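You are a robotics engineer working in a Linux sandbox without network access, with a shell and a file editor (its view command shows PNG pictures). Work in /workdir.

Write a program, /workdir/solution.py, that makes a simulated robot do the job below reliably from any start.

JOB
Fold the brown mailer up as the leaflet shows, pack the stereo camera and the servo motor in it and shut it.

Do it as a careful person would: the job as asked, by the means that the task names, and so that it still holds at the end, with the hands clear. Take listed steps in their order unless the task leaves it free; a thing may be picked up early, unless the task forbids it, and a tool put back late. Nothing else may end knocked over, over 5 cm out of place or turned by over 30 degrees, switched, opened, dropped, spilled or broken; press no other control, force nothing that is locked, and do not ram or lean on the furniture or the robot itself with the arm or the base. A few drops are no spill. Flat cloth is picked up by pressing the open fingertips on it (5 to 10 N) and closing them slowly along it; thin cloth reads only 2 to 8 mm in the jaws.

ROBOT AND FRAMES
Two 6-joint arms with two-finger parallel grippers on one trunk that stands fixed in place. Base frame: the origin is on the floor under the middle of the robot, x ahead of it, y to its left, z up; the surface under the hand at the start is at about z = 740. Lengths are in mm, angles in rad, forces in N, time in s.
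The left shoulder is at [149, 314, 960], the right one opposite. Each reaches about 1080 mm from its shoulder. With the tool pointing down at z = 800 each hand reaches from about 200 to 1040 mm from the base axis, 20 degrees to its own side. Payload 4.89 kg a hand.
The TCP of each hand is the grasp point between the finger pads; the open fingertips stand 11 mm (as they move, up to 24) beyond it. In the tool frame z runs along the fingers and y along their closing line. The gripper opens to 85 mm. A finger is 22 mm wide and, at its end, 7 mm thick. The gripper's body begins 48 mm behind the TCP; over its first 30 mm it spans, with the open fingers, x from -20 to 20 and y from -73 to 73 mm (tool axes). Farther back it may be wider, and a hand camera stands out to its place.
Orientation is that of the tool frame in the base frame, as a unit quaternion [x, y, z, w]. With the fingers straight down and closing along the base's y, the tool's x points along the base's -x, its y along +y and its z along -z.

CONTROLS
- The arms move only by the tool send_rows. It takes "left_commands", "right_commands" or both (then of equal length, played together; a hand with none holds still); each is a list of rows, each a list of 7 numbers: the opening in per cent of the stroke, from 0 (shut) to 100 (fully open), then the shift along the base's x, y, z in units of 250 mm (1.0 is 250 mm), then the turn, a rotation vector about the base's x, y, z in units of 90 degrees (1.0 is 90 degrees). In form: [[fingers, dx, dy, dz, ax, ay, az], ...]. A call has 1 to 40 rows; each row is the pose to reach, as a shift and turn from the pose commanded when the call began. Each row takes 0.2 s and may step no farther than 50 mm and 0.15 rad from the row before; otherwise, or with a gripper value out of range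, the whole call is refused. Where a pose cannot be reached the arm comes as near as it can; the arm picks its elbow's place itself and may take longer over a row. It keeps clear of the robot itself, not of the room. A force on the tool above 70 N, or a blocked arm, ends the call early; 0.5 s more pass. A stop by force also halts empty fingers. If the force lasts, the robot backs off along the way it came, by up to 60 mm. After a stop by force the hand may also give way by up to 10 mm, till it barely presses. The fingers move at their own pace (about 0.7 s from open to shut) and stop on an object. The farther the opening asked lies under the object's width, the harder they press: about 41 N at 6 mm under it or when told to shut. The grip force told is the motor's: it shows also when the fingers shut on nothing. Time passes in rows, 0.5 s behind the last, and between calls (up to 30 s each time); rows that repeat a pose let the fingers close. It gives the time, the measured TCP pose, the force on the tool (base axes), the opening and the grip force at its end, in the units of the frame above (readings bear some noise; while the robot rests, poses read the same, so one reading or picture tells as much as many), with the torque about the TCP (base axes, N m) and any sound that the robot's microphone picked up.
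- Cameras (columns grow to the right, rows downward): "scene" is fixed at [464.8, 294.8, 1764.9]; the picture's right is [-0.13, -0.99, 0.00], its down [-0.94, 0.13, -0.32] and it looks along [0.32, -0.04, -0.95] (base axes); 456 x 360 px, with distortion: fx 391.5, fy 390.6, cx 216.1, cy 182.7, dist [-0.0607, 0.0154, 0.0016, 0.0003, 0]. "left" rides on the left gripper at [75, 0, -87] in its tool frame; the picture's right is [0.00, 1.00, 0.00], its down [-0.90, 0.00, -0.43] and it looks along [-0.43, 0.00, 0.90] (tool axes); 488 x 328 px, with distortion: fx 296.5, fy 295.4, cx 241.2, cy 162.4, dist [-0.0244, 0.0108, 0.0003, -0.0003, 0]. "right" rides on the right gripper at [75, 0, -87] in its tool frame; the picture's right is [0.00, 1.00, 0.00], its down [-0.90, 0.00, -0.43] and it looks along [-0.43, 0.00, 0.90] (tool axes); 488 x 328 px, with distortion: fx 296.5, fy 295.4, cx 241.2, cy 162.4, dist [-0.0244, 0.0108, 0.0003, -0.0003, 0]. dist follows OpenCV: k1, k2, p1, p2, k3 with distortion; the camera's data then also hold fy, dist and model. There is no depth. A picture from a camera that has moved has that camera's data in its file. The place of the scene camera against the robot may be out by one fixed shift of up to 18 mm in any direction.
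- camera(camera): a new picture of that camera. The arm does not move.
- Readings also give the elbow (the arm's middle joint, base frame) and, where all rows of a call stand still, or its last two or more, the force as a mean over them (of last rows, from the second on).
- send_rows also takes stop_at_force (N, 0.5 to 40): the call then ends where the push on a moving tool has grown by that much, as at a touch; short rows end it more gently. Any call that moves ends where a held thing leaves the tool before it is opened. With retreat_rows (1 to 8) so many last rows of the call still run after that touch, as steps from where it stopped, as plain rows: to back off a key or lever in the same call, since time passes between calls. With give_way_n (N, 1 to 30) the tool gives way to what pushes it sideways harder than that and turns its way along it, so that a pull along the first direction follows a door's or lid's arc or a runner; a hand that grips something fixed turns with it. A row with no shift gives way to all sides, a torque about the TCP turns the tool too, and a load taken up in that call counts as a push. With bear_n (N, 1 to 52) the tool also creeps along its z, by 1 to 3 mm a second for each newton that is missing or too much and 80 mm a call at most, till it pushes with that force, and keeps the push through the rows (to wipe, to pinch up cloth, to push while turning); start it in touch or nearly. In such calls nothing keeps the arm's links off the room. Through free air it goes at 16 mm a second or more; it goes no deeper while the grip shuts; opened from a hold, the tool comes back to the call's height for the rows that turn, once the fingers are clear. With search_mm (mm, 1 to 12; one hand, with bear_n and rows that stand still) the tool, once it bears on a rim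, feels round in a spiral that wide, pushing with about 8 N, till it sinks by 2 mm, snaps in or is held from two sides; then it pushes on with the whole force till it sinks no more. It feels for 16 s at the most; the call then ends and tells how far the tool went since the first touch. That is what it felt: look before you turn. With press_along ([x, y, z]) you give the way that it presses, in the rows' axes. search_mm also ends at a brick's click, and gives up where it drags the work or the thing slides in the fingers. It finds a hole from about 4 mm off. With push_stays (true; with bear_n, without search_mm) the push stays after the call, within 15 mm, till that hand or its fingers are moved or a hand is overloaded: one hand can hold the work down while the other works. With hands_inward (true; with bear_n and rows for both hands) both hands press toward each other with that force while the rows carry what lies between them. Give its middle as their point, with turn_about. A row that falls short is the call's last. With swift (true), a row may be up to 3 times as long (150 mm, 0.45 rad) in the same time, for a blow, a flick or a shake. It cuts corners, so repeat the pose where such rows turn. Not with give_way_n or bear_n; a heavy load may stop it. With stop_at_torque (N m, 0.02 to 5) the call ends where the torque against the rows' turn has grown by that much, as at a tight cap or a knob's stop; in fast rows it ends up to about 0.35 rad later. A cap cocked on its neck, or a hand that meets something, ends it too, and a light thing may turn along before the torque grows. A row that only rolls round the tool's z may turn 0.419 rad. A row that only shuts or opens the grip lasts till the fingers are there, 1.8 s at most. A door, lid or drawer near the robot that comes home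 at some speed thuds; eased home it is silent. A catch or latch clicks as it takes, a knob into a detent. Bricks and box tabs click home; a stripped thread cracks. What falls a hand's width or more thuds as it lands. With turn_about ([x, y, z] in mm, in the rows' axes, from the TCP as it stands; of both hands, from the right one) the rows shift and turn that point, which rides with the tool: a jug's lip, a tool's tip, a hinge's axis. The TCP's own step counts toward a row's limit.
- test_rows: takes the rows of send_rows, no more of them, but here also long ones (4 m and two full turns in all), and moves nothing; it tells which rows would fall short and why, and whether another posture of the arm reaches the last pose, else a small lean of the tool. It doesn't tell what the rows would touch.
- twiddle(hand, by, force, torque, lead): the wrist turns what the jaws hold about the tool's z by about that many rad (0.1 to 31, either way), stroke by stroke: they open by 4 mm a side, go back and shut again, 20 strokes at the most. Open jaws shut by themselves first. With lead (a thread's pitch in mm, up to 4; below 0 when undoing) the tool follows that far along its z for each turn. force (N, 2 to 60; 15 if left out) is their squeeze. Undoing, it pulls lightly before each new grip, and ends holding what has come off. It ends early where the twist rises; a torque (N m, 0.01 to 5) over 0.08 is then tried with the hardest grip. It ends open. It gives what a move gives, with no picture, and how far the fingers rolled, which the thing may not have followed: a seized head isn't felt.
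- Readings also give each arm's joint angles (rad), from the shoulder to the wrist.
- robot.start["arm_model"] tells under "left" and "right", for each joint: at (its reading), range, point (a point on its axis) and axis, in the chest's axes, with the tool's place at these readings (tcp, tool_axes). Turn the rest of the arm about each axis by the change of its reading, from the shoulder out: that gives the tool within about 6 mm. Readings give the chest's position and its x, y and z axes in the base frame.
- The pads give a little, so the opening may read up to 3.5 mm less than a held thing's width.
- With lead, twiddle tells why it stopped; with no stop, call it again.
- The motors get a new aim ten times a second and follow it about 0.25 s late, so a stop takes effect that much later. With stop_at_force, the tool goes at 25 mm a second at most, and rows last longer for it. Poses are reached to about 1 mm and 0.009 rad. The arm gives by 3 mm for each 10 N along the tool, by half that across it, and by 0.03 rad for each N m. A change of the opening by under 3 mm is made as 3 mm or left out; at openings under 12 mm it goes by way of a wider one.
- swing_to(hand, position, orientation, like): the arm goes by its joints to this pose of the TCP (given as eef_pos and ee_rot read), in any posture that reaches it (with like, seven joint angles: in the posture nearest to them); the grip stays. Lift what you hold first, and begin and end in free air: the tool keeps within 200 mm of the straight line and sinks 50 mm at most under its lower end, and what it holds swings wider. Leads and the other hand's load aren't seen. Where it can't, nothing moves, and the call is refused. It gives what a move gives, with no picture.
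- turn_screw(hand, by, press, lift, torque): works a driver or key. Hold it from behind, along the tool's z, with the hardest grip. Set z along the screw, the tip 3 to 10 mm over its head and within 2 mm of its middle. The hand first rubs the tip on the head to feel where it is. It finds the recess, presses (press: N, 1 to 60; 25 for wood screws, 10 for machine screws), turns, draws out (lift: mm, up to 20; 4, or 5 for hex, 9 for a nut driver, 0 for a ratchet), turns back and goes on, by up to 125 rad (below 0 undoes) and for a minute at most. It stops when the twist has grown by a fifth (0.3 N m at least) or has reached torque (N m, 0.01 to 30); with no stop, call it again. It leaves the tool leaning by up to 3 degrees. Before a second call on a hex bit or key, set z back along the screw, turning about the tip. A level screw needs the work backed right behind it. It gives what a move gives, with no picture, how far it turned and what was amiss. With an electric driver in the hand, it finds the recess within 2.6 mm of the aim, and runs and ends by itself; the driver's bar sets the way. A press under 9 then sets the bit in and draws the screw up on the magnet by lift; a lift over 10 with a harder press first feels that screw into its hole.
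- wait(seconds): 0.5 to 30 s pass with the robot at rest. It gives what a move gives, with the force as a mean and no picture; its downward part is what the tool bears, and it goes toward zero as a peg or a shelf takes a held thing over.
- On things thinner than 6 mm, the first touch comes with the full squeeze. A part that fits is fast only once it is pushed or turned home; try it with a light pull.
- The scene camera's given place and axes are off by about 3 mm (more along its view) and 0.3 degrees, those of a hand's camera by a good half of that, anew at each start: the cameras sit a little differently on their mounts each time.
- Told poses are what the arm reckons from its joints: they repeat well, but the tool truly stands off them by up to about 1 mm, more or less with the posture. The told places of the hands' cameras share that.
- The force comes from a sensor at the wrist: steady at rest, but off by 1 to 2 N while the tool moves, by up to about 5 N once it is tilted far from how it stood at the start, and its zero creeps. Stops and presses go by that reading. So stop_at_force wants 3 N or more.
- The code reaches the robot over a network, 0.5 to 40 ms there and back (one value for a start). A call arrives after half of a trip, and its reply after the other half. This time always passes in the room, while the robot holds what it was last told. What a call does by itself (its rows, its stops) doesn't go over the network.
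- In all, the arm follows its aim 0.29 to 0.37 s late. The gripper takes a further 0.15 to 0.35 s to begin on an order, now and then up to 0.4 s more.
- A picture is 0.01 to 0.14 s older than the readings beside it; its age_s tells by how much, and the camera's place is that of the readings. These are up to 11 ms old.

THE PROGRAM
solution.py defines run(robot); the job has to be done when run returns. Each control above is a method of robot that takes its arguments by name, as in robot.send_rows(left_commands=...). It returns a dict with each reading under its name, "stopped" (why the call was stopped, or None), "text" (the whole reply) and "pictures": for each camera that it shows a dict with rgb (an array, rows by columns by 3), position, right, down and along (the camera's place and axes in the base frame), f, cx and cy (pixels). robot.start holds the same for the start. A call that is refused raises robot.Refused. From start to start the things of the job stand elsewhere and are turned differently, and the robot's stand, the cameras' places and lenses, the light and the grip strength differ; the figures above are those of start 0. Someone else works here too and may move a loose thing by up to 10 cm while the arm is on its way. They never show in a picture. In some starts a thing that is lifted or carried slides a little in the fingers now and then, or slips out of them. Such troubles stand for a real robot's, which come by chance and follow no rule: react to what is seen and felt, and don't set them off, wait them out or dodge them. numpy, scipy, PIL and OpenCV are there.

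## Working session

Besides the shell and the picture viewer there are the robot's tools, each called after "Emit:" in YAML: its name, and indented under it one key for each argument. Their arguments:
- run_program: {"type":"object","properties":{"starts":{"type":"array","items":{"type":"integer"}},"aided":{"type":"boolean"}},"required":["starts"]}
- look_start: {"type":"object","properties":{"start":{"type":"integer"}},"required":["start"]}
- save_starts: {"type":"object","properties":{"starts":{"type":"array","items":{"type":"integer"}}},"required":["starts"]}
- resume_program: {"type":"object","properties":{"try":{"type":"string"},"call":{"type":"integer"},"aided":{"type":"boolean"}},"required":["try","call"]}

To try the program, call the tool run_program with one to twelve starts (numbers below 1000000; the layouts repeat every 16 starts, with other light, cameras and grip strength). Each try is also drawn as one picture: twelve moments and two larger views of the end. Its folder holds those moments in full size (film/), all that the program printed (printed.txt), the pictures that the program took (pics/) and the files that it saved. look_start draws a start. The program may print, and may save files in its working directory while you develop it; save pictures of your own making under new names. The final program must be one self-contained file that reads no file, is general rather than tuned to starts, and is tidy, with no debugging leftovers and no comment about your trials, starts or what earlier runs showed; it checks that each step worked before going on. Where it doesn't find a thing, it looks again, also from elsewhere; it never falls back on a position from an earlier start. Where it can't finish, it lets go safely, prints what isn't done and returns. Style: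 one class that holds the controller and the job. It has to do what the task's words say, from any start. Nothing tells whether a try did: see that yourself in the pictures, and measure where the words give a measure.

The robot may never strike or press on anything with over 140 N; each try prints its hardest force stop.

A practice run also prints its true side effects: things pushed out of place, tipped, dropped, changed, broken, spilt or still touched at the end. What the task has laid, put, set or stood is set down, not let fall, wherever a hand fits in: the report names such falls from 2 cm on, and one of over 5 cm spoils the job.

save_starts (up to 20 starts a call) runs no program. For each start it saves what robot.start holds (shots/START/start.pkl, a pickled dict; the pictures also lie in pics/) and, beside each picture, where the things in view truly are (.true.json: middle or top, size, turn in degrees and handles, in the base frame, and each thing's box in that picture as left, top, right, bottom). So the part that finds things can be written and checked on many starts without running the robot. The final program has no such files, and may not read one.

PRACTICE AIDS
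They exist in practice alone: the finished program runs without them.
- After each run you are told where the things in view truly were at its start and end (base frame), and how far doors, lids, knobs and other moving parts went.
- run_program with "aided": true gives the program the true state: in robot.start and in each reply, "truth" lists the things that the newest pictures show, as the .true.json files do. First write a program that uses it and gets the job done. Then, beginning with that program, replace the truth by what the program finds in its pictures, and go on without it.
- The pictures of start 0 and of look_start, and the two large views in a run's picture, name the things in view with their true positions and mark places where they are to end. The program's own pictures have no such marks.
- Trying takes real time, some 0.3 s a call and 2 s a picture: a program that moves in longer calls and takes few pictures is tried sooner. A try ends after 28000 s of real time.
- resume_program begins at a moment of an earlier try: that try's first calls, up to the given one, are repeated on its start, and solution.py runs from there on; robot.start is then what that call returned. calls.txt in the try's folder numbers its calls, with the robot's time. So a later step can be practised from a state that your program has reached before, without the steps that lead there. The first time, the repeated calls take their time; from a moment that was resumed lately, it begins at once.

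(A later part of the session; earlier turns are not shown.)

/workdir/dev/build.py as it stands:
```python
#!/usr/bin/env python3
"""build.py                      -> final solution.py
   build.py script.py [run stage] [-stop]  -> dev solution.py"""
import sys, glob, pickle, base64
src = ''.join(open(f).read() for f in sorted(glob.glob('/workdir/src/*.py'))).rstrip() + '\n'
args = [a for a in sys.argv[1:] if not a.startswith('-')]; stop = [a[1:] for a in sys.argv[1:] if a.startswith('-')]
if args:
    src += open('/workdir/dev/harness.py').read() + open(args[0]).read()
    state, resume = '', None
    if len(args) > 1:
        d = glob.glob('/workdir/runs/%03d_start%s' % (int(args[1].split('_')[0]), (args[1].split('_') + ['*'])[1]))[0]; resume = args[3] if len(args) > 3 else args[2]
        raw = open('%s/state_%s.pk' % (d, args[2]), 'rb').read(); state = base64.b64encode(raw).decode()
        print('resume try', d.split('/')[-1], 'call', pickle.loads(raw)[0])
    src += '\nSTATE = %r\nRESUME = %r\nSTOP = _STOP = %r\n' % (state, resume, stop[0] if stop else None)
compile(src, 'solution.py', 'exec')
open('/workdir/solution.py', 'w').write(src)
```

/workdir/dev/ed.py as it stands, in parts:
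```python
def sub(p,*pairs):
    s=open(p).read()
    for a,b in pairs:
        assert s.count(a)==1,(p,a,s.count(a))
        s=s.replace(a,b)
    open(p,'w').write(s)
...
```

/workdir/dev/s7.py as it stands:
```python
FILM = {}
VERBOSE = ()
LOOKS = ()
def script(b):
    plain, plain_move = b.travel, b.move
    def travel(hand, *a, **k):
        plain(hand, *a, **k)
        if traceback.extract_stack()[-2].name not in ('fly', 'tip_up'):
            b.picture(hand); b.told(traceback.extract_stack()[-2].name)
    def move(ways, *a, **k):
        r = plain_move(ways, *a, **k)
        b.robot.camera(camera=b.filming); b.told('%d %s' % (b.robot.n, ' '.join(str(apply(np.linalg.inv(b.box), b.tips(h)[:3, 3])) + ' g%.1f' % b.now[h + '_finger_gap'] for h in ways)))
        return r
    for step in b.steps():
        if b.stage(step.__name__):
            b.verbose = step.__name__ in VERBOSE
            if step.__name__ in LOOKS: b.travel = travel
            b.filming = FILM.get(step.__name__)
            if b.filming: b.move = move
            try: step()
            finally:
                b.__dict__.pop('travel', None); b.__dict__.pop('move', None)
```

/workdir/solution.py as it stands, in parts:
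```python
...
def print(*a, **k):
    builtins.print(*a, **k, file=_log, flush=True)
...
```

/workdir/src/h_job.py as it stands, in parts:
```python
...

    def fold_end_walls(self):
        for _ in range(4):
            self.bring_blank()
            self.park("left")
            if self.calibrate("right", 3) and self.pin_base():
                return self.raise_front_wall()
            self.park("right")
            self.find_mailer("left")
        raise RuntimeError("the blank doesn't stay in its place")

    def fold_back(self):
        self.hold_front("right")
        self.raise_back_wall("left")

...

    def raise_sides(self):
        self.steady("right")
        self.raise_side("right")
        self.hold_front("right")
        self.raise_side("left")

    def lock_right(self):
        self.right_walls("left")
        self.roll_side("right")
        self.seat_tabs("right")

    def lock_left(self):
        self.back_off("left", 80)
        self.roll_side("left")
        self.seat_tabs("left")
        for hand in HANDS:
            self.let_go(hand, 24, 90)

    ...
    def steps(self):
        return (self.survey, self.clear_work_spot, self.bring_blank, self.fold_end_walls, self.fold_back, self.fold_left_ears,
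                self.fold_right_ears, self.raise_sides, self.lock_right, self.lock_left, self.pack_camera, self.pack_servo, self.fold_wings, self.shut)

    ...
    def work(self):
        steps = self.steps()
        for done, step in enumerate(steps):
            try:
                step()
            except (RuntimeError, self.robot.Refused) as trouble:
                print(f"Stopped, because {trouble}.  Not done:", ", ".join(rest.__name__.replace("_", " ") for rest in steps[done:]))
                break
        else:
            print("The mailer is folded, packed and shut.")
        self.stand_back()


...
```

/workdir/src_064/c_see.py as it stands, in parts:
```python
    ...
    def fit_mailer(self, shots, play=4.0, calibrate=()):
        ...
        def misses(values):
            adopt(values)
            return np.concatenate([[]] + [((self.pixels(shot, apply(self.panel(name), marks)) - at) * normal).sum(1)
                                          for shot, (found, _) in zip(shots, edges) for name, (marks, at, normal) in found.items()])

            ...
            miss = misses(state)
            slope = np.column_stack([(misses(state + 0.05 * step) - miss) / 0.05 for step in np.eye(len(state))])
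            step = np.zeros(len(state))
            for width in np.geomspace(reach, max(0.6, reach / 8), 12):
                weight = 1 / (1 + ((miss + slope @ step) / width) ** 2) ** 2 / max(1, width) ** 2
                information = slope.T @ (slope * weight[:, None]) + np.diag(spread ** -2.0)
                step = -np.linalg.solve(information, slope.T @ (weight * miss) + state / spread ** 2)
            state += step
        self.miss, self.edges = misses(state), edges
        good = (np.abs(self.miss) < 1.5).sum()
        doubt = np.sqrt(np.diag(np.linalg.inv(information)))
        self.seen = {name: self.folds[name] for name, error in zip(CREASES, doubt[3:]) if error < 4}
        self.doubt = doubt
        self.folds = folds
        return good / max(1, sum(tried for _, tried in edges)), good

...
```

Emit:
resume_program:
  try: "064_start21"
  call: 179
  aided: true

```text
start 21: the program ran to its end; ended at 791 s after 139 calls; force stops 0; side effects: none; picture: runs/068_start21/film.png
truly, at the start (base frame, mm): brown mailer middle [798.0, 286.0, 741.0], turned -86.0 degrees; stereo camera middle [1058.0, 537.0, 750.0], turned -126.0 degrees; brown mailer inside top [802.0, 286.0, 743.0], turned -86.0 degrees; servo motor middle [604.0, 68.0, 749.0], turned -168.0 degrees; brown mailer right front ear middle [724.0, 172.0, 741.0], turned to -0.0 degrees (shut 90.0, open 0.0); brown mailer left front ear middle [708.0, 388.0, 741.0], turned to -0.0 degrees (shut 90.0, open 0.0); brown mailer right inner wall middle [811.0, 103.0, 741.0], turned to 0.0 degrees (shut 90.0, open 0.0); brown mailer right wall top middle [809.0, 135.0, 741.0], turned to 0.0 degrees (shut 90.0, open 0.0); brown mailer left inner wall middle [785.0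, 469.0, 741.0], turned to 0.0 degrees (shut 90.0, open 0.0); brown mailer right outer wall middle [807.0, 168.0, 741.0], turned to -0.0 degrees (shut 90.0, open 0.0)
truly, at the end (base frame, mm): brown mailer middle [547.0, -25.0, 741.0], turned -86.0 degrees; brown mailer lid middle [547.0, -25.0, 798.0], turned to 91.5 degrees (shut 90.0, open 0.0); brown mailer left wall top middle [540.0, 60.0, 800.0], turned to 90.8 degrees (shut 90.0, open 0.0); brown mailer back wall middle [600.0, -21.0, 771.0], turned to 91.0 degrees (shut 90.0, open 0.0); brown mailer right wall top middle [553.0, -110.0, 801.0], turned to 89.4 degrees (shut 90.0, open 0.0); brown mailer left lid wing middle [542.0, 50.0, 777.0], turned to 94.7 degrees (shut 90.0, open 0.0); brown mailer right lid wing middle [553.0, -100.0, 777.0], turned to 95.2 degrees (shut 90.0, open 0.0); brown mailer left inner wall middle [540.0, 56.0, 771.0], turned to 88.5 degrees (shut 90.0, open 0.0); brown mailer left outer wall middle [540.0, 63.0, 771.0], turned to 89.5 degrees (shut 90.0, open 0.0); brown mailer tuck flap middle [495.0, -29.0, 770.0], turned to 88.1 degrees (shut 90.0, open 0.0); brown mailer front wall middle [492.0, -29.0, 771.0], turned to 89.3 degrees (shut 90.0, open 0.0); brown mailer right inner wall middle [553.0, -106.0, 772.0], turned to 89.9 degrees (shut 90.0, open 0.0); brown mailer right outer wall middle [553.0, -113.0, 771.0], turned to 89.5 degrees (shut 90.0, open 0.0); stapler arm middle [812.0, -375.0, 781.0], turned to -0.0 degrees (shut 0.0, open 9.0)
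truly, parts that move: brown mailer right front ear turns from 90 (shut) to 0 (open) degrees: -0 at the start, -0 to 90 on the way, 89.5 at the end; brown mailer left front ear turns from 90 (shut) to 0 (open) degrees: -0 at the start, -0 to 90.1 on the way, 89.8 at the end; brown mailer right inner wall turns from 90 (shut) to 0 (open) degrees: 0 at the start, 0 to 140.6 on the way, 89.9 at the end; brown mailer right wall top turns from 90 (shut) to 0 (open) degrees: 0 at the start, 0 to 91 on the way, 89.4 at the end; brown mailer left inner wall turns from 90 (shut) to 0 (open) degrees: 0 at the start, 0 to 138.4 on the way, 88.5 at the end; brown mailer right outer wall turns from 90 (shut) to 0 (open) degrees: -0 at the start, -0 to 90.5 on the way, 89.5 at the end; brown mailer front wall turns from 90 (shut) to 0 (open) degrees: 67.5 at the start, 67.5 to 92.5 on the way, 89.3 at the end; brown mailer left wall top turns from 90 (shut) to 0 (open) degrees: -0.9 at the start, -0.9 to 92.6 on the way, 90.8 at the end
```

```bash
cd /workdir && cat runs/068_start21/log.txt | cut -c1-200
```

```text
== lock_right call 179 t 434
  fit183 steady l 0.82/144 moved [-0.  -0.7  2.6] err [ 1.9  1.4 -0.4]  |
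  fit185 right_walls l 0.81/97 moved [-2.  -0.9  0.4] err [0.9 0.5 0. ]  |
  fit190 right_walls l 0.91/77 moved [ 0.1  0.2 -0.1] err [ 1.   0.7 -0.1]  |rbe86
  fit193 roll_side r 0.62/141 moved [ 0.3 -1.1  0.2] err [ 1.2 -0.4  0.1] l-2/-8 |
   [199] heard: click, click
== lock_left call 200 t 486
  fit203 roll_side l 0.63/159 moved [0.6 2.8 0.5] err [0.8 2.5 0.6]  |
   [208] heard: click, click
== pack_camera call 213 t 525
  fit216 find_mailer l 0.98/246 moved [ 0.2 -0.5 -0.3] err [1.  1.9 0.3]  |
  item216 stere l None [1058.0, 537.0, 750.0]
  item218 stere l [  1.3  -1.3 179.4] [1058.0, 537.0, 750.0]
  item229 stere l [  0.5   0.  180. ] [876.0, 438.0, 750.0]
  fit236 lay_in l 0.80/94 moved [ 0.5 -0.3  0.4] err [1.5 1.6 0.7]  |
   [238] stopped in row 14 (left hand): the force on the tool changed by as much as was asked; the commanded pose now lies on the row's line, as far along as the tool got
  fit242 find_mailer l 0.99/248 moved [-0.8  0.  -0.4] err [0.7 1.6 0.3]  |
  item242 stere l [  2.5  -0.7 180.1] [548.0, 5.0, 753.0]
== pack_servo call 242 t 593
  fit245 find_mailer r 0.98/250 moved [-1.8 -1.4  0.1] err [-1.1  0.2  0.4]  |
  item245 servo r None 
  item247 servo r [-0.5 -1.   0. ] [369.0, -48.0, 749.0]
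  fit254 lay_in r 0.84/98 moved [ 0.6  1.2 -0.2] err [-0.6  1.4  0.2]  |
   [256] stopped in row 14 (right hand): the force on the tool changed by as much as was asked; the commanded pose now lies on the row's line, as far along as the tool got
  fit260 find_mailer r 0.99/251 moved [ 0.2 -1.8  0.2] err [-0.3 -0.4  0.4]  |
  item260 servo r [ 0.6 -0.2 -1. ] [558.0, -57.0, 752.0]
== fold_wings call 260 t 631
  fit263 press_side l 0.91/83 moved [ 1.3  1.2 -0.1] err [1.  0.8 0.3]  |
   wait 268
  fit280 fold_wing r 0.83/145 moved [1.1 1.7 0.2] err [2.  1.5 0.5]  |rw95
  fit282 press_side r 0.90/95 moved [-1.1 -1.9 -0.3] err [ 0.9 -1.4  0.2]  |
  fit298 fold_wing l 0.81/139 moved [-0.7  4.4  0.2] err [ 0.2  2.  -0.5]  |lw94
== shut call 298 t 732
  fit318 shut l 0.85/204 moved [-1.  -2.9  1.6] err [1.2 1.  0.1] l87/91 |
== end call 318 t 791
```

View /workdir/runs/068_start21/film.png

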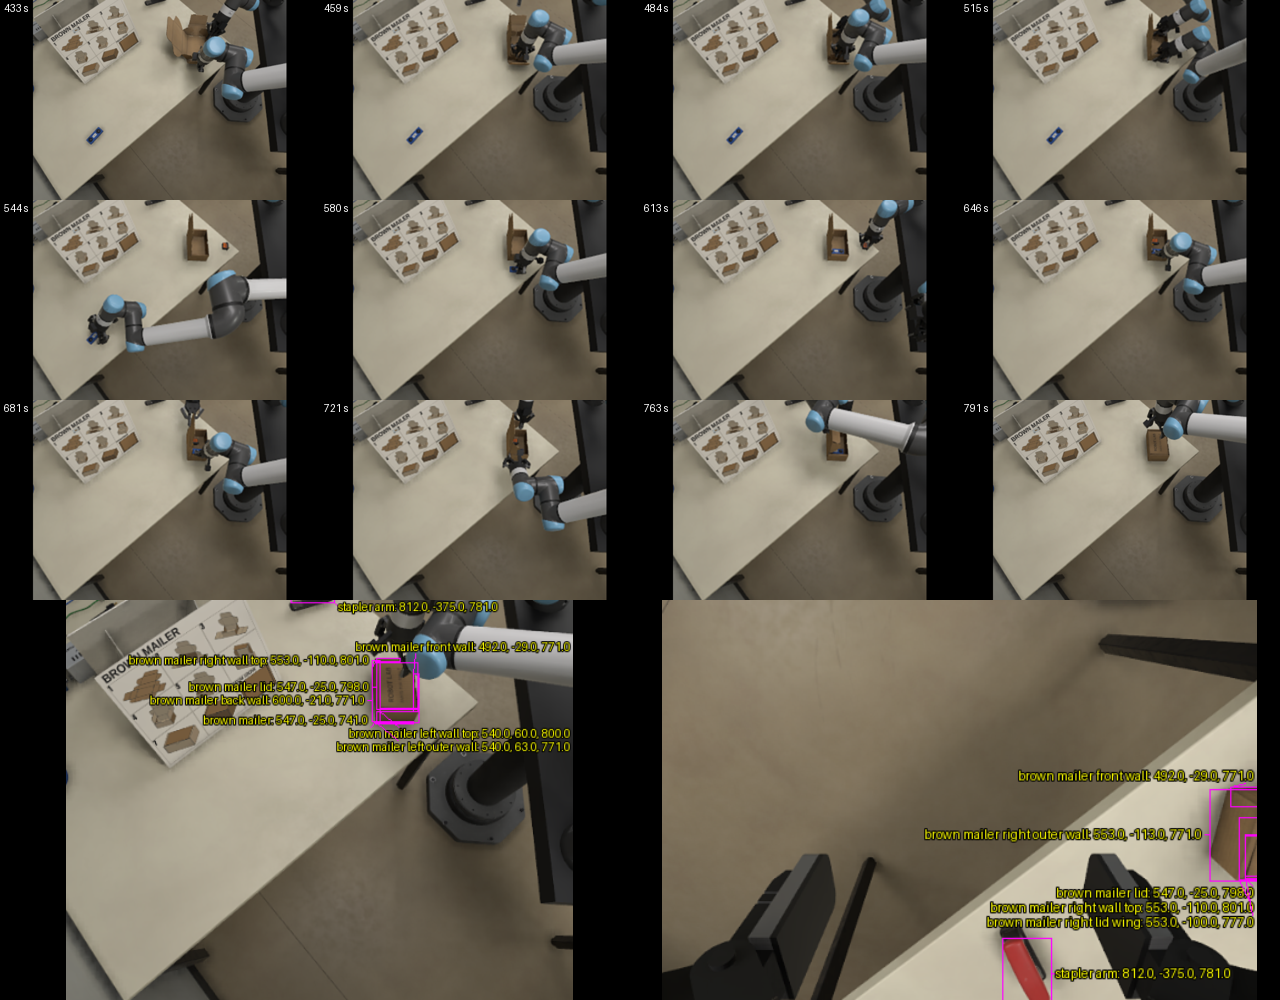

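```bash
cd /workdir && cat > /tmp/e.py <<'EOF'
exec(open('/workdir/dev/ed.py').read())
sub('src/c_see.py', ('''        self.miss, self.edges = misses(state), edges
        good = (np.abs(self.miss) < 1.5).sum()
''', '''        good = (np.abs(misses(state)) < 1.5).sum()
'''), ('''        self.doubt = doubt
''', ''))
sub('src/h_job.py', ('def fold_end_walls', 'def fold_front_wall'), ('def fold_back(', 'def fold_back_wall('), ('def raise_sides', 'def raise_side_walls'),
    ('def lock_right', 'def lock_right_wall'), ('def lock_left', 'def lock_left_wall'),
    ('''        return (self.survey, self.clear_work_spot, self.bring_blank, self.fold_end_walls, self.fold_back, self.fold_left_ears,
                self.fold_right_ears, self.raise_sides, self.lock_right, self.lock_left, self.pack_camera, self.pack_servo, self.fold_wings, self.shut)''',
     '''        return (self.survey, self.clear_work_spot, self.bring_blank, self.fold_front_wall, self.fold_back_wall,
                self.fold_left_ears, self.fold_right_ears, self.raise_side_walls, self.lock_right_wall, self.lock_left_wall,
                self.pack_camera, self.pack_servo, self.fold_wings, self.shut)'''),
    ('except (RuntimeError, self.robot.Refused) as trouble', 'except Exception as trouble'))
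EOF
python3 /tmp/e.py; python3 dev/build.py; python3 -m pyflakes solution.py 2>&1 | head; python3 - <<'EOF'
import re,glob
# large jumps (things moved by someone) in recent logs
for f in sorted(glob.glob('/workdir/runs/0[456]*/log.txt')):
    last={}
    for l in open(f):
        m=re.match(r'  item(\d+) (\w+) .* \[([\d.]+), (-?[\d.]+), [\d.]+\]$',l)
        if m:
            p=(float(m[3]),float(m[4]))
            if m[2] in last and 8<abs(p[0]-last[m[2]][0])+abs(p[1]-last[m[2]][1])<145: print(f[14:26],m[1],m[2],last[m[2]],p)
            last[m[2]]=p
        m=re.match(r'  fit(\d+) (\w+) (\w) ([\d.]+)/(\d+) moved \[(.*?)\] err \[(.*?)\]',l)
        if m and m[3]!='s' and max(abs(float(x)) for x in m[7].split())>9: print(f[14:26],l[:110].rstrip())
EOF
cat dev/sum.py
```

```text
python3.13: No module named pyflakes
045_start0/l 209 stere (983.0, 435.0) (879.0, 430.0)
046_start11/ 18 servo (513.0, 191.0) (443.0, 207.0)
046_start11/ 29 servo (443.0, 207.0) (420.0, 158.0)
046_start11/ 40 servo (420.0, 158.0) (434.0, 152.0)
046_start6/l 301 stere (837.0, 175.0) (758.0, 205.0)
046_start6/l 309 stere (758.0, 205.0) (709.0, 218.0)
046_start6/l 340 servo (285.0, -4.0) (320.0, -23.0)
055_start17/   fit166 started l 0.34/45 moved [-1.4 -0.5  0. ] err [11.5  2.6  1.2] li27/33 |rbe75 rfe23 ro11
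055_start17/   fit183 roll_side r 0.17/30 moved [ 0.2 -4.8  1.4] err [14.6 -8.8 -1.4] f89/67 b90/55 |b55 f67 lbe74 lfe75 li
055_start25/ 207 stere (985.0, 553.0) (870.0, 536.0)
056_start17/   fit184 started l 0.26/38 moved [-0.4 -2.   0.3] err [14.4  0.   0.5] b48/54 li25/33 |rbe75 rfe46 ro24
064_start17/ 19 servo (601.0, 146.0) (545.0, 124.0)
064_start18/ 263 servo (393.0, -58.0) (371.0, -59.0)
064_start26/ 18 servo (583.0, 77.0) (554.0, 155.0)
064_start26/ 235 stere (1016.0, 416.0) (990.0, 405.0)
064_start26/ 248 stere (990.0, 405.0) (880.0, 411.0)
064_start26/ 257 stere (880.0, 411.0) (843.0, 376.0)
064_start30/ 18 servo (456.0, 145.0) (390.0, 100.0)
"""sum.py runNo [regex]: the notable lines of a batch's logs"""
import sys,glob,re
for d in sorted(glob.glob('/workdir/runs/%s_start*'%sys.argv[1])):
    out=[]
    for l in open(d+'/log.txt'):
        l=re.sub(' +',' ',l.rstrip()).replace('; the commanded pose is now the measured one','').replace('the held thing left the tool','LEFT').replace(' hand)',')').replace('stopped in ','').replace(' hand out of reach, approached as far as the arm can',' SHORT')
        if l.startswith('=='): stage=l.split()[1]; last=l; continue
        if 'changed by as much' in l or 'heard: click, click' in l: continue
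        m=re.match(r' fit\d+ \S+ \w ([\d.]+)/(\d+) moved \[(.*?)\] ?(err \[(.*?)\])?',l)
        if m:
            mv=[abs(float(x)) for x in m[3].split()]; er=[abs(float(x)) for x in (m[5] or '0 0 0').split()]
            if ' s ' in l[:24] or float(m[1])>0.56 and int(m[2])>30 and (max(mv[:2])<4.5 or stage in('survey','bring_blank')) and max(er[:2])<2.6 and er[2]<1.3: continue
        if re.match(r' item\d+',l):
            m=re.search(r'\[(.*?)\]',l)
            if stage=='survey' or m and 'None' not in l and max(abs(float(x)) for x in m[1].split()[:2])<3 or 'None' in l and 'pack' in stage: continue
        out.append('   %s%s'%(stage[:9],l[:int(sys.argv[2]) if len(sys.argv)>2 else 150]))
    print(d.split('/')[-1],last); print('\n'.join(out[:6]+['   ...']+out[-14:] if len(out)>21 else out))
```

```bash
cd /workdir && python3 dev/build.py dev/s7.py
```

```text
(no output)
```

Emit:
run_program:
  starts: [32,33,34,35,36,37,38,39,40,41,43,46]
  aided: true

```text
start 32: the program ran to its end; ended at 801 s after 329 calls; force stops 0; side effects: none; picture: runs/069_start32/film.png
truly, at the start (base frame, mm): brown mailer middle [744.0, 389.0, 741.0], turned -136.0 degrees; stereo camera middle [983.0, 435.0, 750.0], turned 166.0 degrees; brown mailer inside top [747.0, 386.0, 743.0], turned -136.0 degrees; servo motor middle [622.0, 127.0, 749.0], turned 145.0 degrees; brown mailer right front ear middle [609.0, 373.0, 741.0], turned to -0.0 degrees (shut 90.0, open 0.0); brown mailer front wall middle [687.0, 449.0, 741.0], turned to -0.0 degrees (shut 90.0, open 0.0); brown mailer right inner wall middle [613.0, 262.0, 741.0], turned to 0.0 degrees (shut 90.0, open 0.0); brown mailer right outer wall middle [660.0, 307.0, 741.0], turned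 to -0.0 degrees (shut 90.0, open 0.0); brown mailer right wall top middle [636.0, 284.0, 741.0], turned to 0.0 degrees (shut 90.0, open 0.0); brown mailer right back ear middle [723.0, 255.0, 741.0], turned to 0.0 degrees (shut 90.0, open 0.0); brown mailer right lid wing middle [789.0, 201.0, 741.0], turned to 0.0 degrees (shut 90.0, open 0.0); brown mailer left front ear middle [765.0, 524.0, 741.0], turned to -0.0 degrees (shut 90.0, open 0.0); brown mailer left outer wall middle [829.0, 471.0, 741.0], turned to -0.0 degrees (shut 90.0, open 0.0)
truly, at the end (base frame, mm): brown mailer lid middle [512.0, 11.0, 798.0], turned to 91.5 degrees (shut 90.0, open 0.0); brown mailer left wall top middle [507.0, 96.0, 800.0], turned to 91.4 degrees (shut 90.0, open 0.0); brown mailer back wall middle [565.0, 13.0, 771.0], turned to 91.0 degrees (shut 90.0, open 0.0); brown mailer right wall top middle [515.0, -74.0, 800.0], turned to 91.1 degrees (shut 90.0, open 0.0); brown mailer left lid wing middle [509.0, 85.0, 777.0], turned to 96.3 degrees (shut 90.0, open 0.0); brown mailer left inner wall middle [508.0, 92.0, 771.0], turned to 87.9 degrees (shut 90.0, open 0.0); brown mailer right lid wing middle [515.0, -64.0, 777.0], turned to 94.1 degrees (shut 90.0, open 0.0); brown mailer left outer wall middle [507.0, 99.0, 771.0], turned to 89.5 degrees (shut 90.0, open 0.0); brown mailer tuck flap middle [460.0, 9.0, 770.0], turned to 88.1 degrees (shut 90.0, open 0.0); brown mailer front wall middle [457.0, 9.0, 771.0], turned to 89.4 degrees (shut 90.0, open 0.0); brown mailer right inner wall middle [515.0, -70.0, 771.0], turned to 88.2 degrees (shut 90.0, open 0.0); brown mailer right outer wall middle [515.0, -78.0, 771.0], turned to 89.5 degrees (shut 90.0, open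 0.0)
truly, parts that move: brown mailer right front ear turns from 90 (shut) to 0 (open) degrees: -0 at the start, -0 to 134.6 on the way, 89.5 at the end; brown mailer front wall turns from 90 (shut) to 0 (open) degrees: -0 at the start, -0 to 123.8 on the way, 89.4 at the end; brown mailer right inner wall turns from 90 (shut) to 0 (open) degrees: 0 at the start, 0 to 140.8 on the way, 88.2 at the end; brown mailer right outer wall turns from 90 (shut) to 0 (open) degrees: -0 at the start, -0.1 to 90.5 on the way, 89.5 at the end; brown mailer right wall top turns from 90 (shut) to 0 (open) degrees: 0 at the start, -2.3 to 92.9 on the way, 91.1 at the end; brown mailer right back ear turns from 90 (shut) to 0 (open) degrees: 0 at the start, 0 to 136.6 on the way, 89.5 at the end; brown mailer right lid wing turns from 90 (shut) to 0 (open) degrees: 0 at the start, -1.5 to 167.6 on the way, 94.1 at the end; brown mailer left front ear turns from 90 (shut) to 0 (open) degrees: -0 at the start, -0 to 138.4 on the way, 89.5 at the end

start 33: the program ran to its end; ended at 850 s after 346 calls; force stops 0; side effects: none; picture: runs/069_start33/film.png
truly, at the start (base frame, mm): brown mailer middle [800.0, 327.0, 741.0], turned -157.0 degrees; stereo camera middle [956.0, 529.0, 750.0], turned -107.0 degrees; brown mailer inside top [801.0, 323.0, 743.0], turned -157.0 degrees; servo motor middle [601.0, 146.0, 749.0], turned -146.0 degrees; brown mailer right front ear middle [668.0, 361.0, 741.0], turned to -0.0 degrees (shut 90.0, open 0.0); brown mailer right inner wall middle [631.0, 256.0, 741.0], turned to 0.0 degrees (shut 90.0, open 0.0); brown mailer right wall top middle [660.0, 269.0, 741.0], turned to 0.0 degrees (shut 90.0,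 open 0.0)
truly, at the end (base frame, mm): brown mailer lid middle [544.0, -25.0, 798.0], turned to 91.4 degrees (shut 90.0, open 0.0); brown mailer left wall top middle [536.0, 60.0, 800.0], turned to 90.7 degrees (shut 90.0, open 0.0); brown mailer back wall middle [597.0, -20.0, 771.0], turned to 91.1 degrees (shut 90.0, open 0.0); brown mailer right wall top middle [551.0, -109.0, 800.0], turned to 91.9 degrees (shut 90.0, open 0.0); brown mailer left lid wing middle [538.0, 50.0, 777.0], turned to 96.5 degrees (shut 90.0, open 0.0); brown mailer left inner wall middle [536.0, 56.0, 771.0], turned to 88.6 degrees (shut 90.0, open 0.0); brown mailer right lid wing middle [551.0, -99.0, 777.0], turned to 95.0 degrees (shut 90.0, open 0.0); brown mailer left outer wall middle [536.0, 64.0, 771.0], turned to 89.5 degrees (shut 90.0, open 0.0); brown mailer tuck flap middle [492.0, -29.0, 770.0], turned to 88.2 degrees (shut 90.0, open 0.0); brown mailer front wall middle [489.0, -30.0, 771.0], turned to 89.3 degrees (shut 90.0, open 0.0); brown mailer right inner wall middle [551.0, -106.0, 771.0], turned to 87.4 degrees (shut 90.0, open 0.0); brown mailer right outer wall middle [552.0, -113.0, 771.0], turned to 89.5 degrees (shut 90.0, open 0.0)
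truly, parts that move: brown mailer right front ear turns from 90 (shut) to 0 (open) degrees: -0 at the start, -0 to 136.3 on the way, 89.5 at the end; brown mailer right inner wall turns from 90 (shut) to 0 (open) degrees: 0 at the start, 0 to 140.9 on the way, 87.4 at the end; brown mailer right wall top turns from 90 (shut) to 0 (open) degrees: 0 at the start, -2.1 to 93.4 on the way, 91.9 at the end; brown mailer front wall turns from 90 (shut) to 0 (open) degrees: 0 at the start, 0 to 123.3 on the way, 89.3 at the end; brown mailer back wall turns from 90 (shut) to 0 (open) degrees: -0 at the start, -0.3 to 127 on the way, 91.1 at the end; brown mailer right outer wall turns from 90 (shut) to 0 (open) degrees: -0 at the start, -0.1 to 90.5 on the way, 89.5 at the end; brown mailer left outer wall turns from 90 (shut) to 0 (open) degrees: -0 at the start, -0.2 to 90.5 on the way, 89.5 at the end; brown mailer left front ear turns from 90 (shut) to 0 (open) degrees: -0 at the start, -0 to 136.4 on the way, 89.5 at the end

start 34: the program ran to its end; ended at 785 s after 328 calls; force stops 0; side effects: none; picture: runs/069_start34/film.png
truly, at the start (base frame, mm): brown mailer middle [777.0, 317.0, 741.0], turned -136.0 degrees; stereo camera middle [956.0, 545.0, 750.0], turned 59.0 degrees; brown mailer inside top [779.0, 314.0, 743.0], turned -136.0 degrees; servo motor middle [584.0, 56.0, 749.0], turned 21.0 degrees; brown mailer right inner wall middle [645.0, 190.0, 741.0], turned to 0.0 degrees (shut 90.0, open 0.0); brown mailer right wall top middle [668.0, 212.0, 741.0], turned to 0.0 degrees (shut 90.0, open 0.0); brown mailer right front ear middle [641.0, 301.0, 741.0], turned to -0.0 degrees (shut 90.0, open 0.0); brown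 mailer front wall middle [719.0, 377.0, 741.0], turned to -0.0 degrees (shut 90.0, open 0.0); brown mailer right back ear middle [756.0, 183.0, 741.0], turned to 0.0 degrees (shut 90.0, open 0.0); brown mailer right outer wall middle [692.0, 235.0, 741.0], turned to -0.0 degrees (shut 90.0, open 0.0); brown mailer right lid wing middle [821.0, 130.0, 741.0], turned to 0.0 degrees (shut 90.0, open 0.0); brown mailer left front ear middle [797.0, 452.0, 741.0], turned to -0.0 degrees (shut 90.0, open 0.0)
truly, at the end (base frame, mm): brown mailer lid middle [552.0, -21.0, 799.0], turned to 91.1 degrees (shut 90.0, open 0.0); brown mailer left wall top middle [546.0, 64.0, 801.0], turned to 89.0 degrees (shut 90.0, open 0.0); brown mailer back wall middle [604.0, -18.0, 771.0], turned to 91.1 degrees (shut 90.0, open 0.0); brown mailer right wall top middle [556.0, -106.0, 801.0], turned to 90.2 degrees (shut 90.0, open 0.0); brown mailer left lid wing middle [548.0, 53.0, 777.0], turned to 96.3 degrees (shut 90.0, open 0.0); brown mailer left inner wall middle [547.0, 60.0, 772.0], turned to 90.3 degrees (shut 90.0, open 0.0); brown mailer right lid wing middle [556.0, -97.0, 777.0], turned to 93.6 degrees (shut 90.0, open 0.0); brown mailer left outer wall middle [546.0, 67.0, 771.0], turned to 89.5 degrees (shut 90.0, open 0.0); brown mailer tuck flap middle [500.0, -24.0, 771.0], turned to 88.5 degrees (shut 90.0, open 0.0); brown mailer front wall middle [497.0, -24.0, 771.0], turned to 89.4 degrees (shut 90.0, open 0.0); brown mailer right inner wall middle [556.0, -102.0, 772.0], turned to 89.1 degrees (shut 90.0, open 0.0); brown mailer right outer wall middle [556.0, -110.0, 771.0], turned to 89.5 degrees (shut 90.0, open 0.0)
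truly, parts that move: brown mailer right inner wall turns from 90 (shut) to 0 (open) degrees: 0 at the start, 0 to 139.4 on the way, 89.1 at the end; brown mailer right wall top turns from 90 (shut) to 0 (open) degrees: 0 at the start, -2.3 to 91.9 on the way, 90.2 at the end; brown mailer right front ear turns from 90 (shut) to 0 (open) degrees: -0 at the start, -0 to 136.9 on the way, 89.5 at the end; brown mailer front wall turns from 90 (shut) to 0 (open) degrees: -0 at the start, -0 to 123.1 on the way, 89.4 at the end; brown mailer right back ear turns from 90 (shut) to 0 (open) degrees: 0 at the start, 0 to 137.4 on the way, 89.5 at the end; brown mailer right outer wall turns from 90 (shut) to 0 (open) degrees: -0 at the start, -0.2 to 90.5 on the way, 89.5 at the end; brown mailer right lid wing turns from 90 (shut) to 0 (open) degrees: 0 at the start, -1 to 167.3 on the way, 93.6 at the end; brown mailer left front ear turns from 90 (shut) to 0 (open) degrees: -0 at the start, -0 to 136.4 on the way, 89.5 at the end

start 35: the program ran to its end; ended at 788 s after 322 calls; force stops 0; side effects: none; picture: runs/069_start35/film.png
truly, at the start (base frame, mm): brown mailer middle [830.0, 400.0, 741.0], turned 104.0 degrees; stereo camera middle [1046.0, 585.0, 750.0], turned -145.0 degrees; brown mailer inside top [826.0, 399.0, 743.0], turned 104.0 degrees; servo motor middle [476.0, 133.0, 749.0], turned -83.0 degrees; brown mailer right lid wing middle [644.0, 455.0, 741.0], turned to 0.0 degrees (shut 90.0, open 0.0); brown mailer right back ear middle [723.0, 485.0, 741.0], turned to 0.0 degrees (shut 90.0, open 0.0); brown mailer tuck flap middle [594.0, 340.0, 741.0], turned to -0.0 degrees (shut 90.0, open 0.0); brown mailer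 lid middle [669.0, 359.0, 741.0], turned to -0.0 degrees (shut 90.0, open 0.0); brown mailer right inner wall middle [784.0, 578.0, 741.0], turned to 0.0 degrees (shut 90.0, open 0.0); brown mailer right wall top middle [792.0, 547.0, 741.0], turned to 0.0 degrees (shut 90.0, open 0.0); brown mailer right outer wall middle [800.0, 515.0, 741.0], turned to -0.0 degrees (shut 90.0, open 0.0); brown mailer back wall middle [749.0, 380.0, 741.0], turned to -0.0 degrees (shut 90.0, open 0.0); stapler arm middle [741.0, -234.0, 781.0], turned to -0.0 degrees (shut 0.0, open 9.0); brown mailer left lid wing middle [693.0, 264.0, 741.0], turned to 0.0 degrees (shut 90.0, open 0.0); stapler middle [742.0, -233.0, 756.0], turned -155.0 degrees; brown mailer right front ear middle [882.0, 526.0, 741.0], turned to -0.0 degrees (shut 90.0, open 0.0)
truly, at the end (base frame, mm): brown mailer lid middle [482.0, 110.0, 798.0], turned to 91.3 degrees (shut 90.0, open 0.0); brown mailer left wall top middle [478.0, 195.0, 800.0], turned to 91.4 degrees (shut 90.0, open 0.0); brown mailer back wall middle [535.0, 112.0, 771.0], turned to 91.2 degrees (shut 90.0, open 0.0); brown mailer right wall top middle [484.0, 25.0, 801.0], turned to 90.1 degrees (shut 90.0, open 0.0); brown mailer left lid wing middle [480.0, 185.0, 777.0], turned to 95.3 degrees (shut 90.0, open 0.0); brown mailer left inner wall middle [479.0, 192.0, 771.0], turned to 87.9 degrees (shut 90.0, open 0.0); brown mailer right lid wing middle [485.0, 35.0, 777.0], turned to 95.5 degrees (shut 90.0, open 0.0); brown mailer left outer wall middle [478.0, 199.0, 771.0], turned to 89.5 degrees (shut 90.0, open 0.0); brown mailer tuck flap middle [430.0, 109.0, 770.0], turned to 88.2 degrees (shut 90.0, open 0.0); brown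 mailer front wall middle [427.0, 108.0, 771.0], turned to 89.2 degrees (shut 90.0, open 0.0); brown mailer right inner wall middle [484.0, 29.0, 772.0], turned to 89.2 degrees (shut 90.0, open 0.0); brown mailer right outer wall middle [484.0, 22.0, 771.0], turned to 89.5 degrees (shut 90.0, open 0.0); stapler arm middle [741.0, -234.0, 781.0], turned to -0.0 degrees (shut 0.0, open 9.0)
truly, parts that move: brown mailer right lid wing turns from 90 (shut) to 0 (open) degrees: 0 at the start, -0.3 to 169.9 on the way, 95.5 at the end; brown mailer right back ear turns from 90 (shut) to 0 (open) degrees: 0 at the start, 0 to 137.9 on the way, 89.5 at the end; brown mailer tuck flap turns from 90 (shut) to 0 (open) degrees: -0 at the start, -0.1 to 118.7 on the way, 88.2 at the end; brown mailer lid turns from 90 (shut) to 0 (open) degrees: -0 at the start, -16.6 to 91.4 on the way, 91.3 at the end; brown mailer right inner wall turns from 90 (shut) to 0 (open) degrees: 0 at the start, 0 to 140.3 on the way, 89.2 at the end; brown mailer right wall top turns from 90 (shut) to 0 (open) degrees: 0 at the start, -2.4 to 91.7 on the way, 90.1 at the end; brown mailer right outer wall turns from 90 (shut) to 0 (open) degrees: -0 at the start, -0 to 90.5 on the way, 89.5 at the end; brown mailer back wall turns from 90 (shut) to 0 (open) degrees: -0 at the start, -0.2 to 91.7 on the way, 91.2 at the end

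start 36: the program ran to its end; ended at 843 s after 348 calls; force stops 2, the hardest at 70 N; side effects: none; picture: runs/069_start36/film.png
truly, at the start (base frame, mm): brown mailer middle [715.0, 139.0, 741.0], turned 159.0 degrees; stereo camera middle [1025.0, 136.0, 750.0], turned 119.0 degrees; brown mailer inside top [713.0, 135.0, 743.0], turned 159.0 degrees; servo motor middle [448.0, 20.0, 749.0], turned -177.0 degrees; mailer leaflet middle [775.0, -251.0, 873.0], turned -179.0 degrees; brown mailer tuck flap middle [626.0, -88.0, 741.0], turned to -0.0 degrees (shut 90.0, open 0.0); brown mailer left lid wing middle [746.0, -51.0, 741.0], turned to 0.0 degrees (shut 90.0, open 0.0); brown mailer lid middle [654.0, -15.0, 741.0], turned to -0.0 degrees (shut 90.0, open 0.0); brown mailer right inner wall middle [544.0, 206.0, 741.0], turned to 0.0 degrees (shut 90.0, open 0.0); brown mailer right front ear middle [643.0, 255.0, 741.0], turned to -0.0 degrees (shut 90.0, open 0.0); brown mailer right wall top middle [574.0, 194.0, 741.0], turned to 0.0 degrees (shut 90.0, open 0.0); brown mailer right lid wing middle [562.0, 20.0, 741.0], turned to 0.0 degrees (shut 90.0, open 0.0); brown mailer right outer wall middle [605.0, 182.0, 741.0], turned to -0.0 degrees (shut 90.0, open 0.0); brown mailer left back ear middle [786.0, 23.0, 741.0], turned to 0.0 degrees (shut 90.0, open 0.0); brown mailer back wall middle [684.0, 61.0, 741.0], turned to -0.0 degrees (shut 90.0, open 0.0); wiring chart middle [790.0, -466.0, 880.0], turned 0.0 degrees
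truly, at the end (base frame, mm): brown mailer lid middle [427.0, 10.0, 798.0], turned to 91.4 degrees (shut 90.0, open 0.0); brown mailer left wall top middle [422.0, 95.0, 800.0], turned to 91.0 degrees (shut 90.0, open 0.0); brown mailer back wall middle [480.0, 12.0, 771.0], turned to 91.1 degrees (shut 90.0, open 0.0); brown mailer right wall top middle [431.0, -75.0, 800.0], turned to 91.5 degrees (shut 90.0, open 0.0); brown mailer left lid wing middle [423.0, 84.0, 777.0], turned to 96.4 degrees (shut 90.0, open 0.0); brown mailer left inner wall middle [422.0, 91.0, 771.0], turned to 88.3 degrees (shut 90.0, open 0.0); brown mailer right lid wing middle [431.0, -66.0, 777.0], turned to 93.4 degrees (shut 90.0, open 0.0); brown mailer left outer wall middle [422.0, 98.0, 771.0], turned to 89.5 degrees (shut 90.0, open 0.0); brown mailer tuck flap middle [375.0, 7.0, 770.0], turned to 88.2 degrees (shut 90.0, open 0.0); brown mailer front wall middle [372.0, 7.0, 771.0], turned to 89.3 degrees (shut 90.0, open 0.0); brown mailer right inner wall middle [430.0, -72.0, 771.0], turned to 87.8 degrees (shut 90.0, open 0.0); brown mailer right outer wall middle [431.0, -79.0, 771.0], turned to 89.5 degrees (shut 90.0, open 0.0); stapler arm middle [309.0, -340.0, 781.0], turned to -0.0 degrees (shut 0.0, open 9.0); stapler middle [310.0, -340.0, 756.0], turned 160.0 degrees; mailer leaflet middle [775.0, -251.0, 873.0], turned -179.0 degrees
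truly, parts that move: brown mailer tuck flap turns from 90 (shut) to 0 (open) degrees: -0 at the start, -0 to 120 on the way, 88.2 at the end; brown mailer left lid wing turns from 90 (shut) to 0 (open) degrees: 0 at the start, -0.9 to 172 on the way, 96.4 at the end; brown mailer lid turns from 90 (shut) to 0 (open) degrees: -0 at the start, -17.2 to 91.4 on the way, 91.4 at the end; brown mailer right inner wall turns from 90 (shut) to 0 (open) degrees: 0 at the start, 0 to 140.8 on the way, 87.8 at the end; brown mailer right front ear turns from 90 (shut) to 0 (open) degrees: -0 at the start, -0 to 135.6 on the way, 89.5 at the end; brown mailer right wall top turns from 90 (shut) to 0 (open) degrees: 0 at the start, -2.3 to 93.5 on the way, 91.5 at the end; brown mailer right lid wing turns from 90 (shut) to 0 (open) degrees: 0 at the start, -1.5 to 166.6 on the way, 93.4 at the end; brown mailer right outer wall turns from 90 (shut) to 0 (open) degrees: -0 at the start, -0.2 to 90.5 on the way, 89.5 at the end

start 37: the program ran to its end; ended at 769 s after 317 calls; force stops 0; side effects: none; picture: runs/069_start37/film.png
truly, at the start (base frame, mm): brown mailer middle [798.0, 286.0, 741.0], turned -86.0 degrees; stereo camera middle [1058.0, 537.0, 750.0], turned -126.0 degrees; brown mailer inside top [802.0, 286.0, 743.0], turned -86.0 degrees; servo motor middle [604.0, 68.0, 749.0], turned -168.0 degrees; brown mailer left front ear middle [708.0, 388.0, 741.0], turned to -0.0 degrees (shut 90.0, open 0.0); brown mailer left inner wall middle [785.0, 469.0, 741.0], turned to 0.0 degrees (shut 90.0, open 0.0); brown mailer left wall top middle [787.0, 436.0, 741.0], turned to 0.0 degrees (shut 90.0, open 0.0); brown mailer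 left outer wall middle [790.0, 404.0, 741.0], turned to -0.0 degrees (shut 90.0, open 0.0); brown mailer right front ear middle [724.0, 172.0, 741.0], turned to -0.0 degrees (shut 90.0, open 0.0); brown mailer front wall middle [715.0, 280.0, 741.0], turned to 0.0 degrees (shut 90.0, open 0.0); brown mailer right inner wall middle [811.0, 103.0, 741.0], turned to 0.0 degrees (shut 90.0, open 0.0); brown mailer right wall top middle [809.0, 135.0, 741.0], turned to 0.0 degrees (shut 90.0, open 0.0)
truly, at the end (base frame, mm): brown mailer lid middle [548.0, -22.0, 798.0], turned to 91.4 degrees (shut 90.0, open 0.0); brown mailer left wall top middle [544.0, 63.0, 800.0], turned to 90.5 degrees (shut 90.0, open 0.0); brown mailer back wall middle [601.0, -20.0, 771.0], turned to 91.1 degrees (shut 90.0, open 0.0); brown mailer right wall top middle [551.0, -107.0, 801.0], turned to 90.3 degrees (shut 90.0, open 0.0); brown mailer left lid wing middle [546.0, 53.0, 777.0], turned to 94.8 degrees (shut 90.0, open 0.0); brown mailer left inner wall middle [544.0, 59.0, 771.0], turned to 88.8 degrees (shut 90.0, open 0.0); brown mailer right lid wing middle [551.0, -97.0, 777.0], turned to 95.2 degrees (shut 90.0, open 0.0); brown mailer tuck flap middle [496.0, -24.0, 770.0], turned to 88.2 degrees (shut 90.0, open 0.0); brown mailer left outer wall middle [544.0, 66.0, 771.0], turned to 89.5 degrees (shut 90.0, open 0.0); brown mailer front wall middle [493.0, -24.0, 771.0], turned to 89.3 degrees (shut 90.0, open 0.0); brown mailer right inner wall middle [550.0, -103.0, 771.0], turned to 89.0 degrees (shut 90.0, open 0.0); brown mailer right outer wall middle [551.0, -111.0, 771.0], turned to 89.5 degrees (shut 90.0, open 0.0)
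truly, parts that move: brown mailer left front ear turns from 90 (shut) to 0 (open) degrees: -0 at the start, -0 to 138.4 on the way, 89.5 at the end; brown mailer left inner wall turns from 90 (shut) to 0 (open) degrees: 0 at the start, 0 to 139.9 on the way, 88.8 at the end; brown mailer left wall top turns from 90 (shut) to 0 (open) degrees: 0 at the start, -2.5 to 92.4 on the way, 90.5 at the end; brown mailer left outer wall turns from 90 (shut) to 0 (open) degrees: -0 at the start, -0.5 to 90.5 on the way, 89.5 at the end; brown mailer right front ear turns from 90 (shut) to 0 (open) degrees: -0 at the start, -0 to 135 on the way, 89.5 at the end; brown mailer front wall turns from 90 (shut) to 0 (open) degrees: 0 at the start, 0 to 123.3 on the way, 89.3 at the end; brown mailer right inner wall turns from 90 (shut) to 0 (open) degrees: 0 at the start, 0 to 140.9 on the way, 89 at the end; brown mailer right wall top turns from 90 (shut) to 0 (open) degrees: 0 at the start, -1.6 to 92 on the way, 90.3 at the end

start 38: the program ran to its end; ended at 584 s after 239 calls; force stops 0; side effects: none; picture: runs/069_start38/film.png
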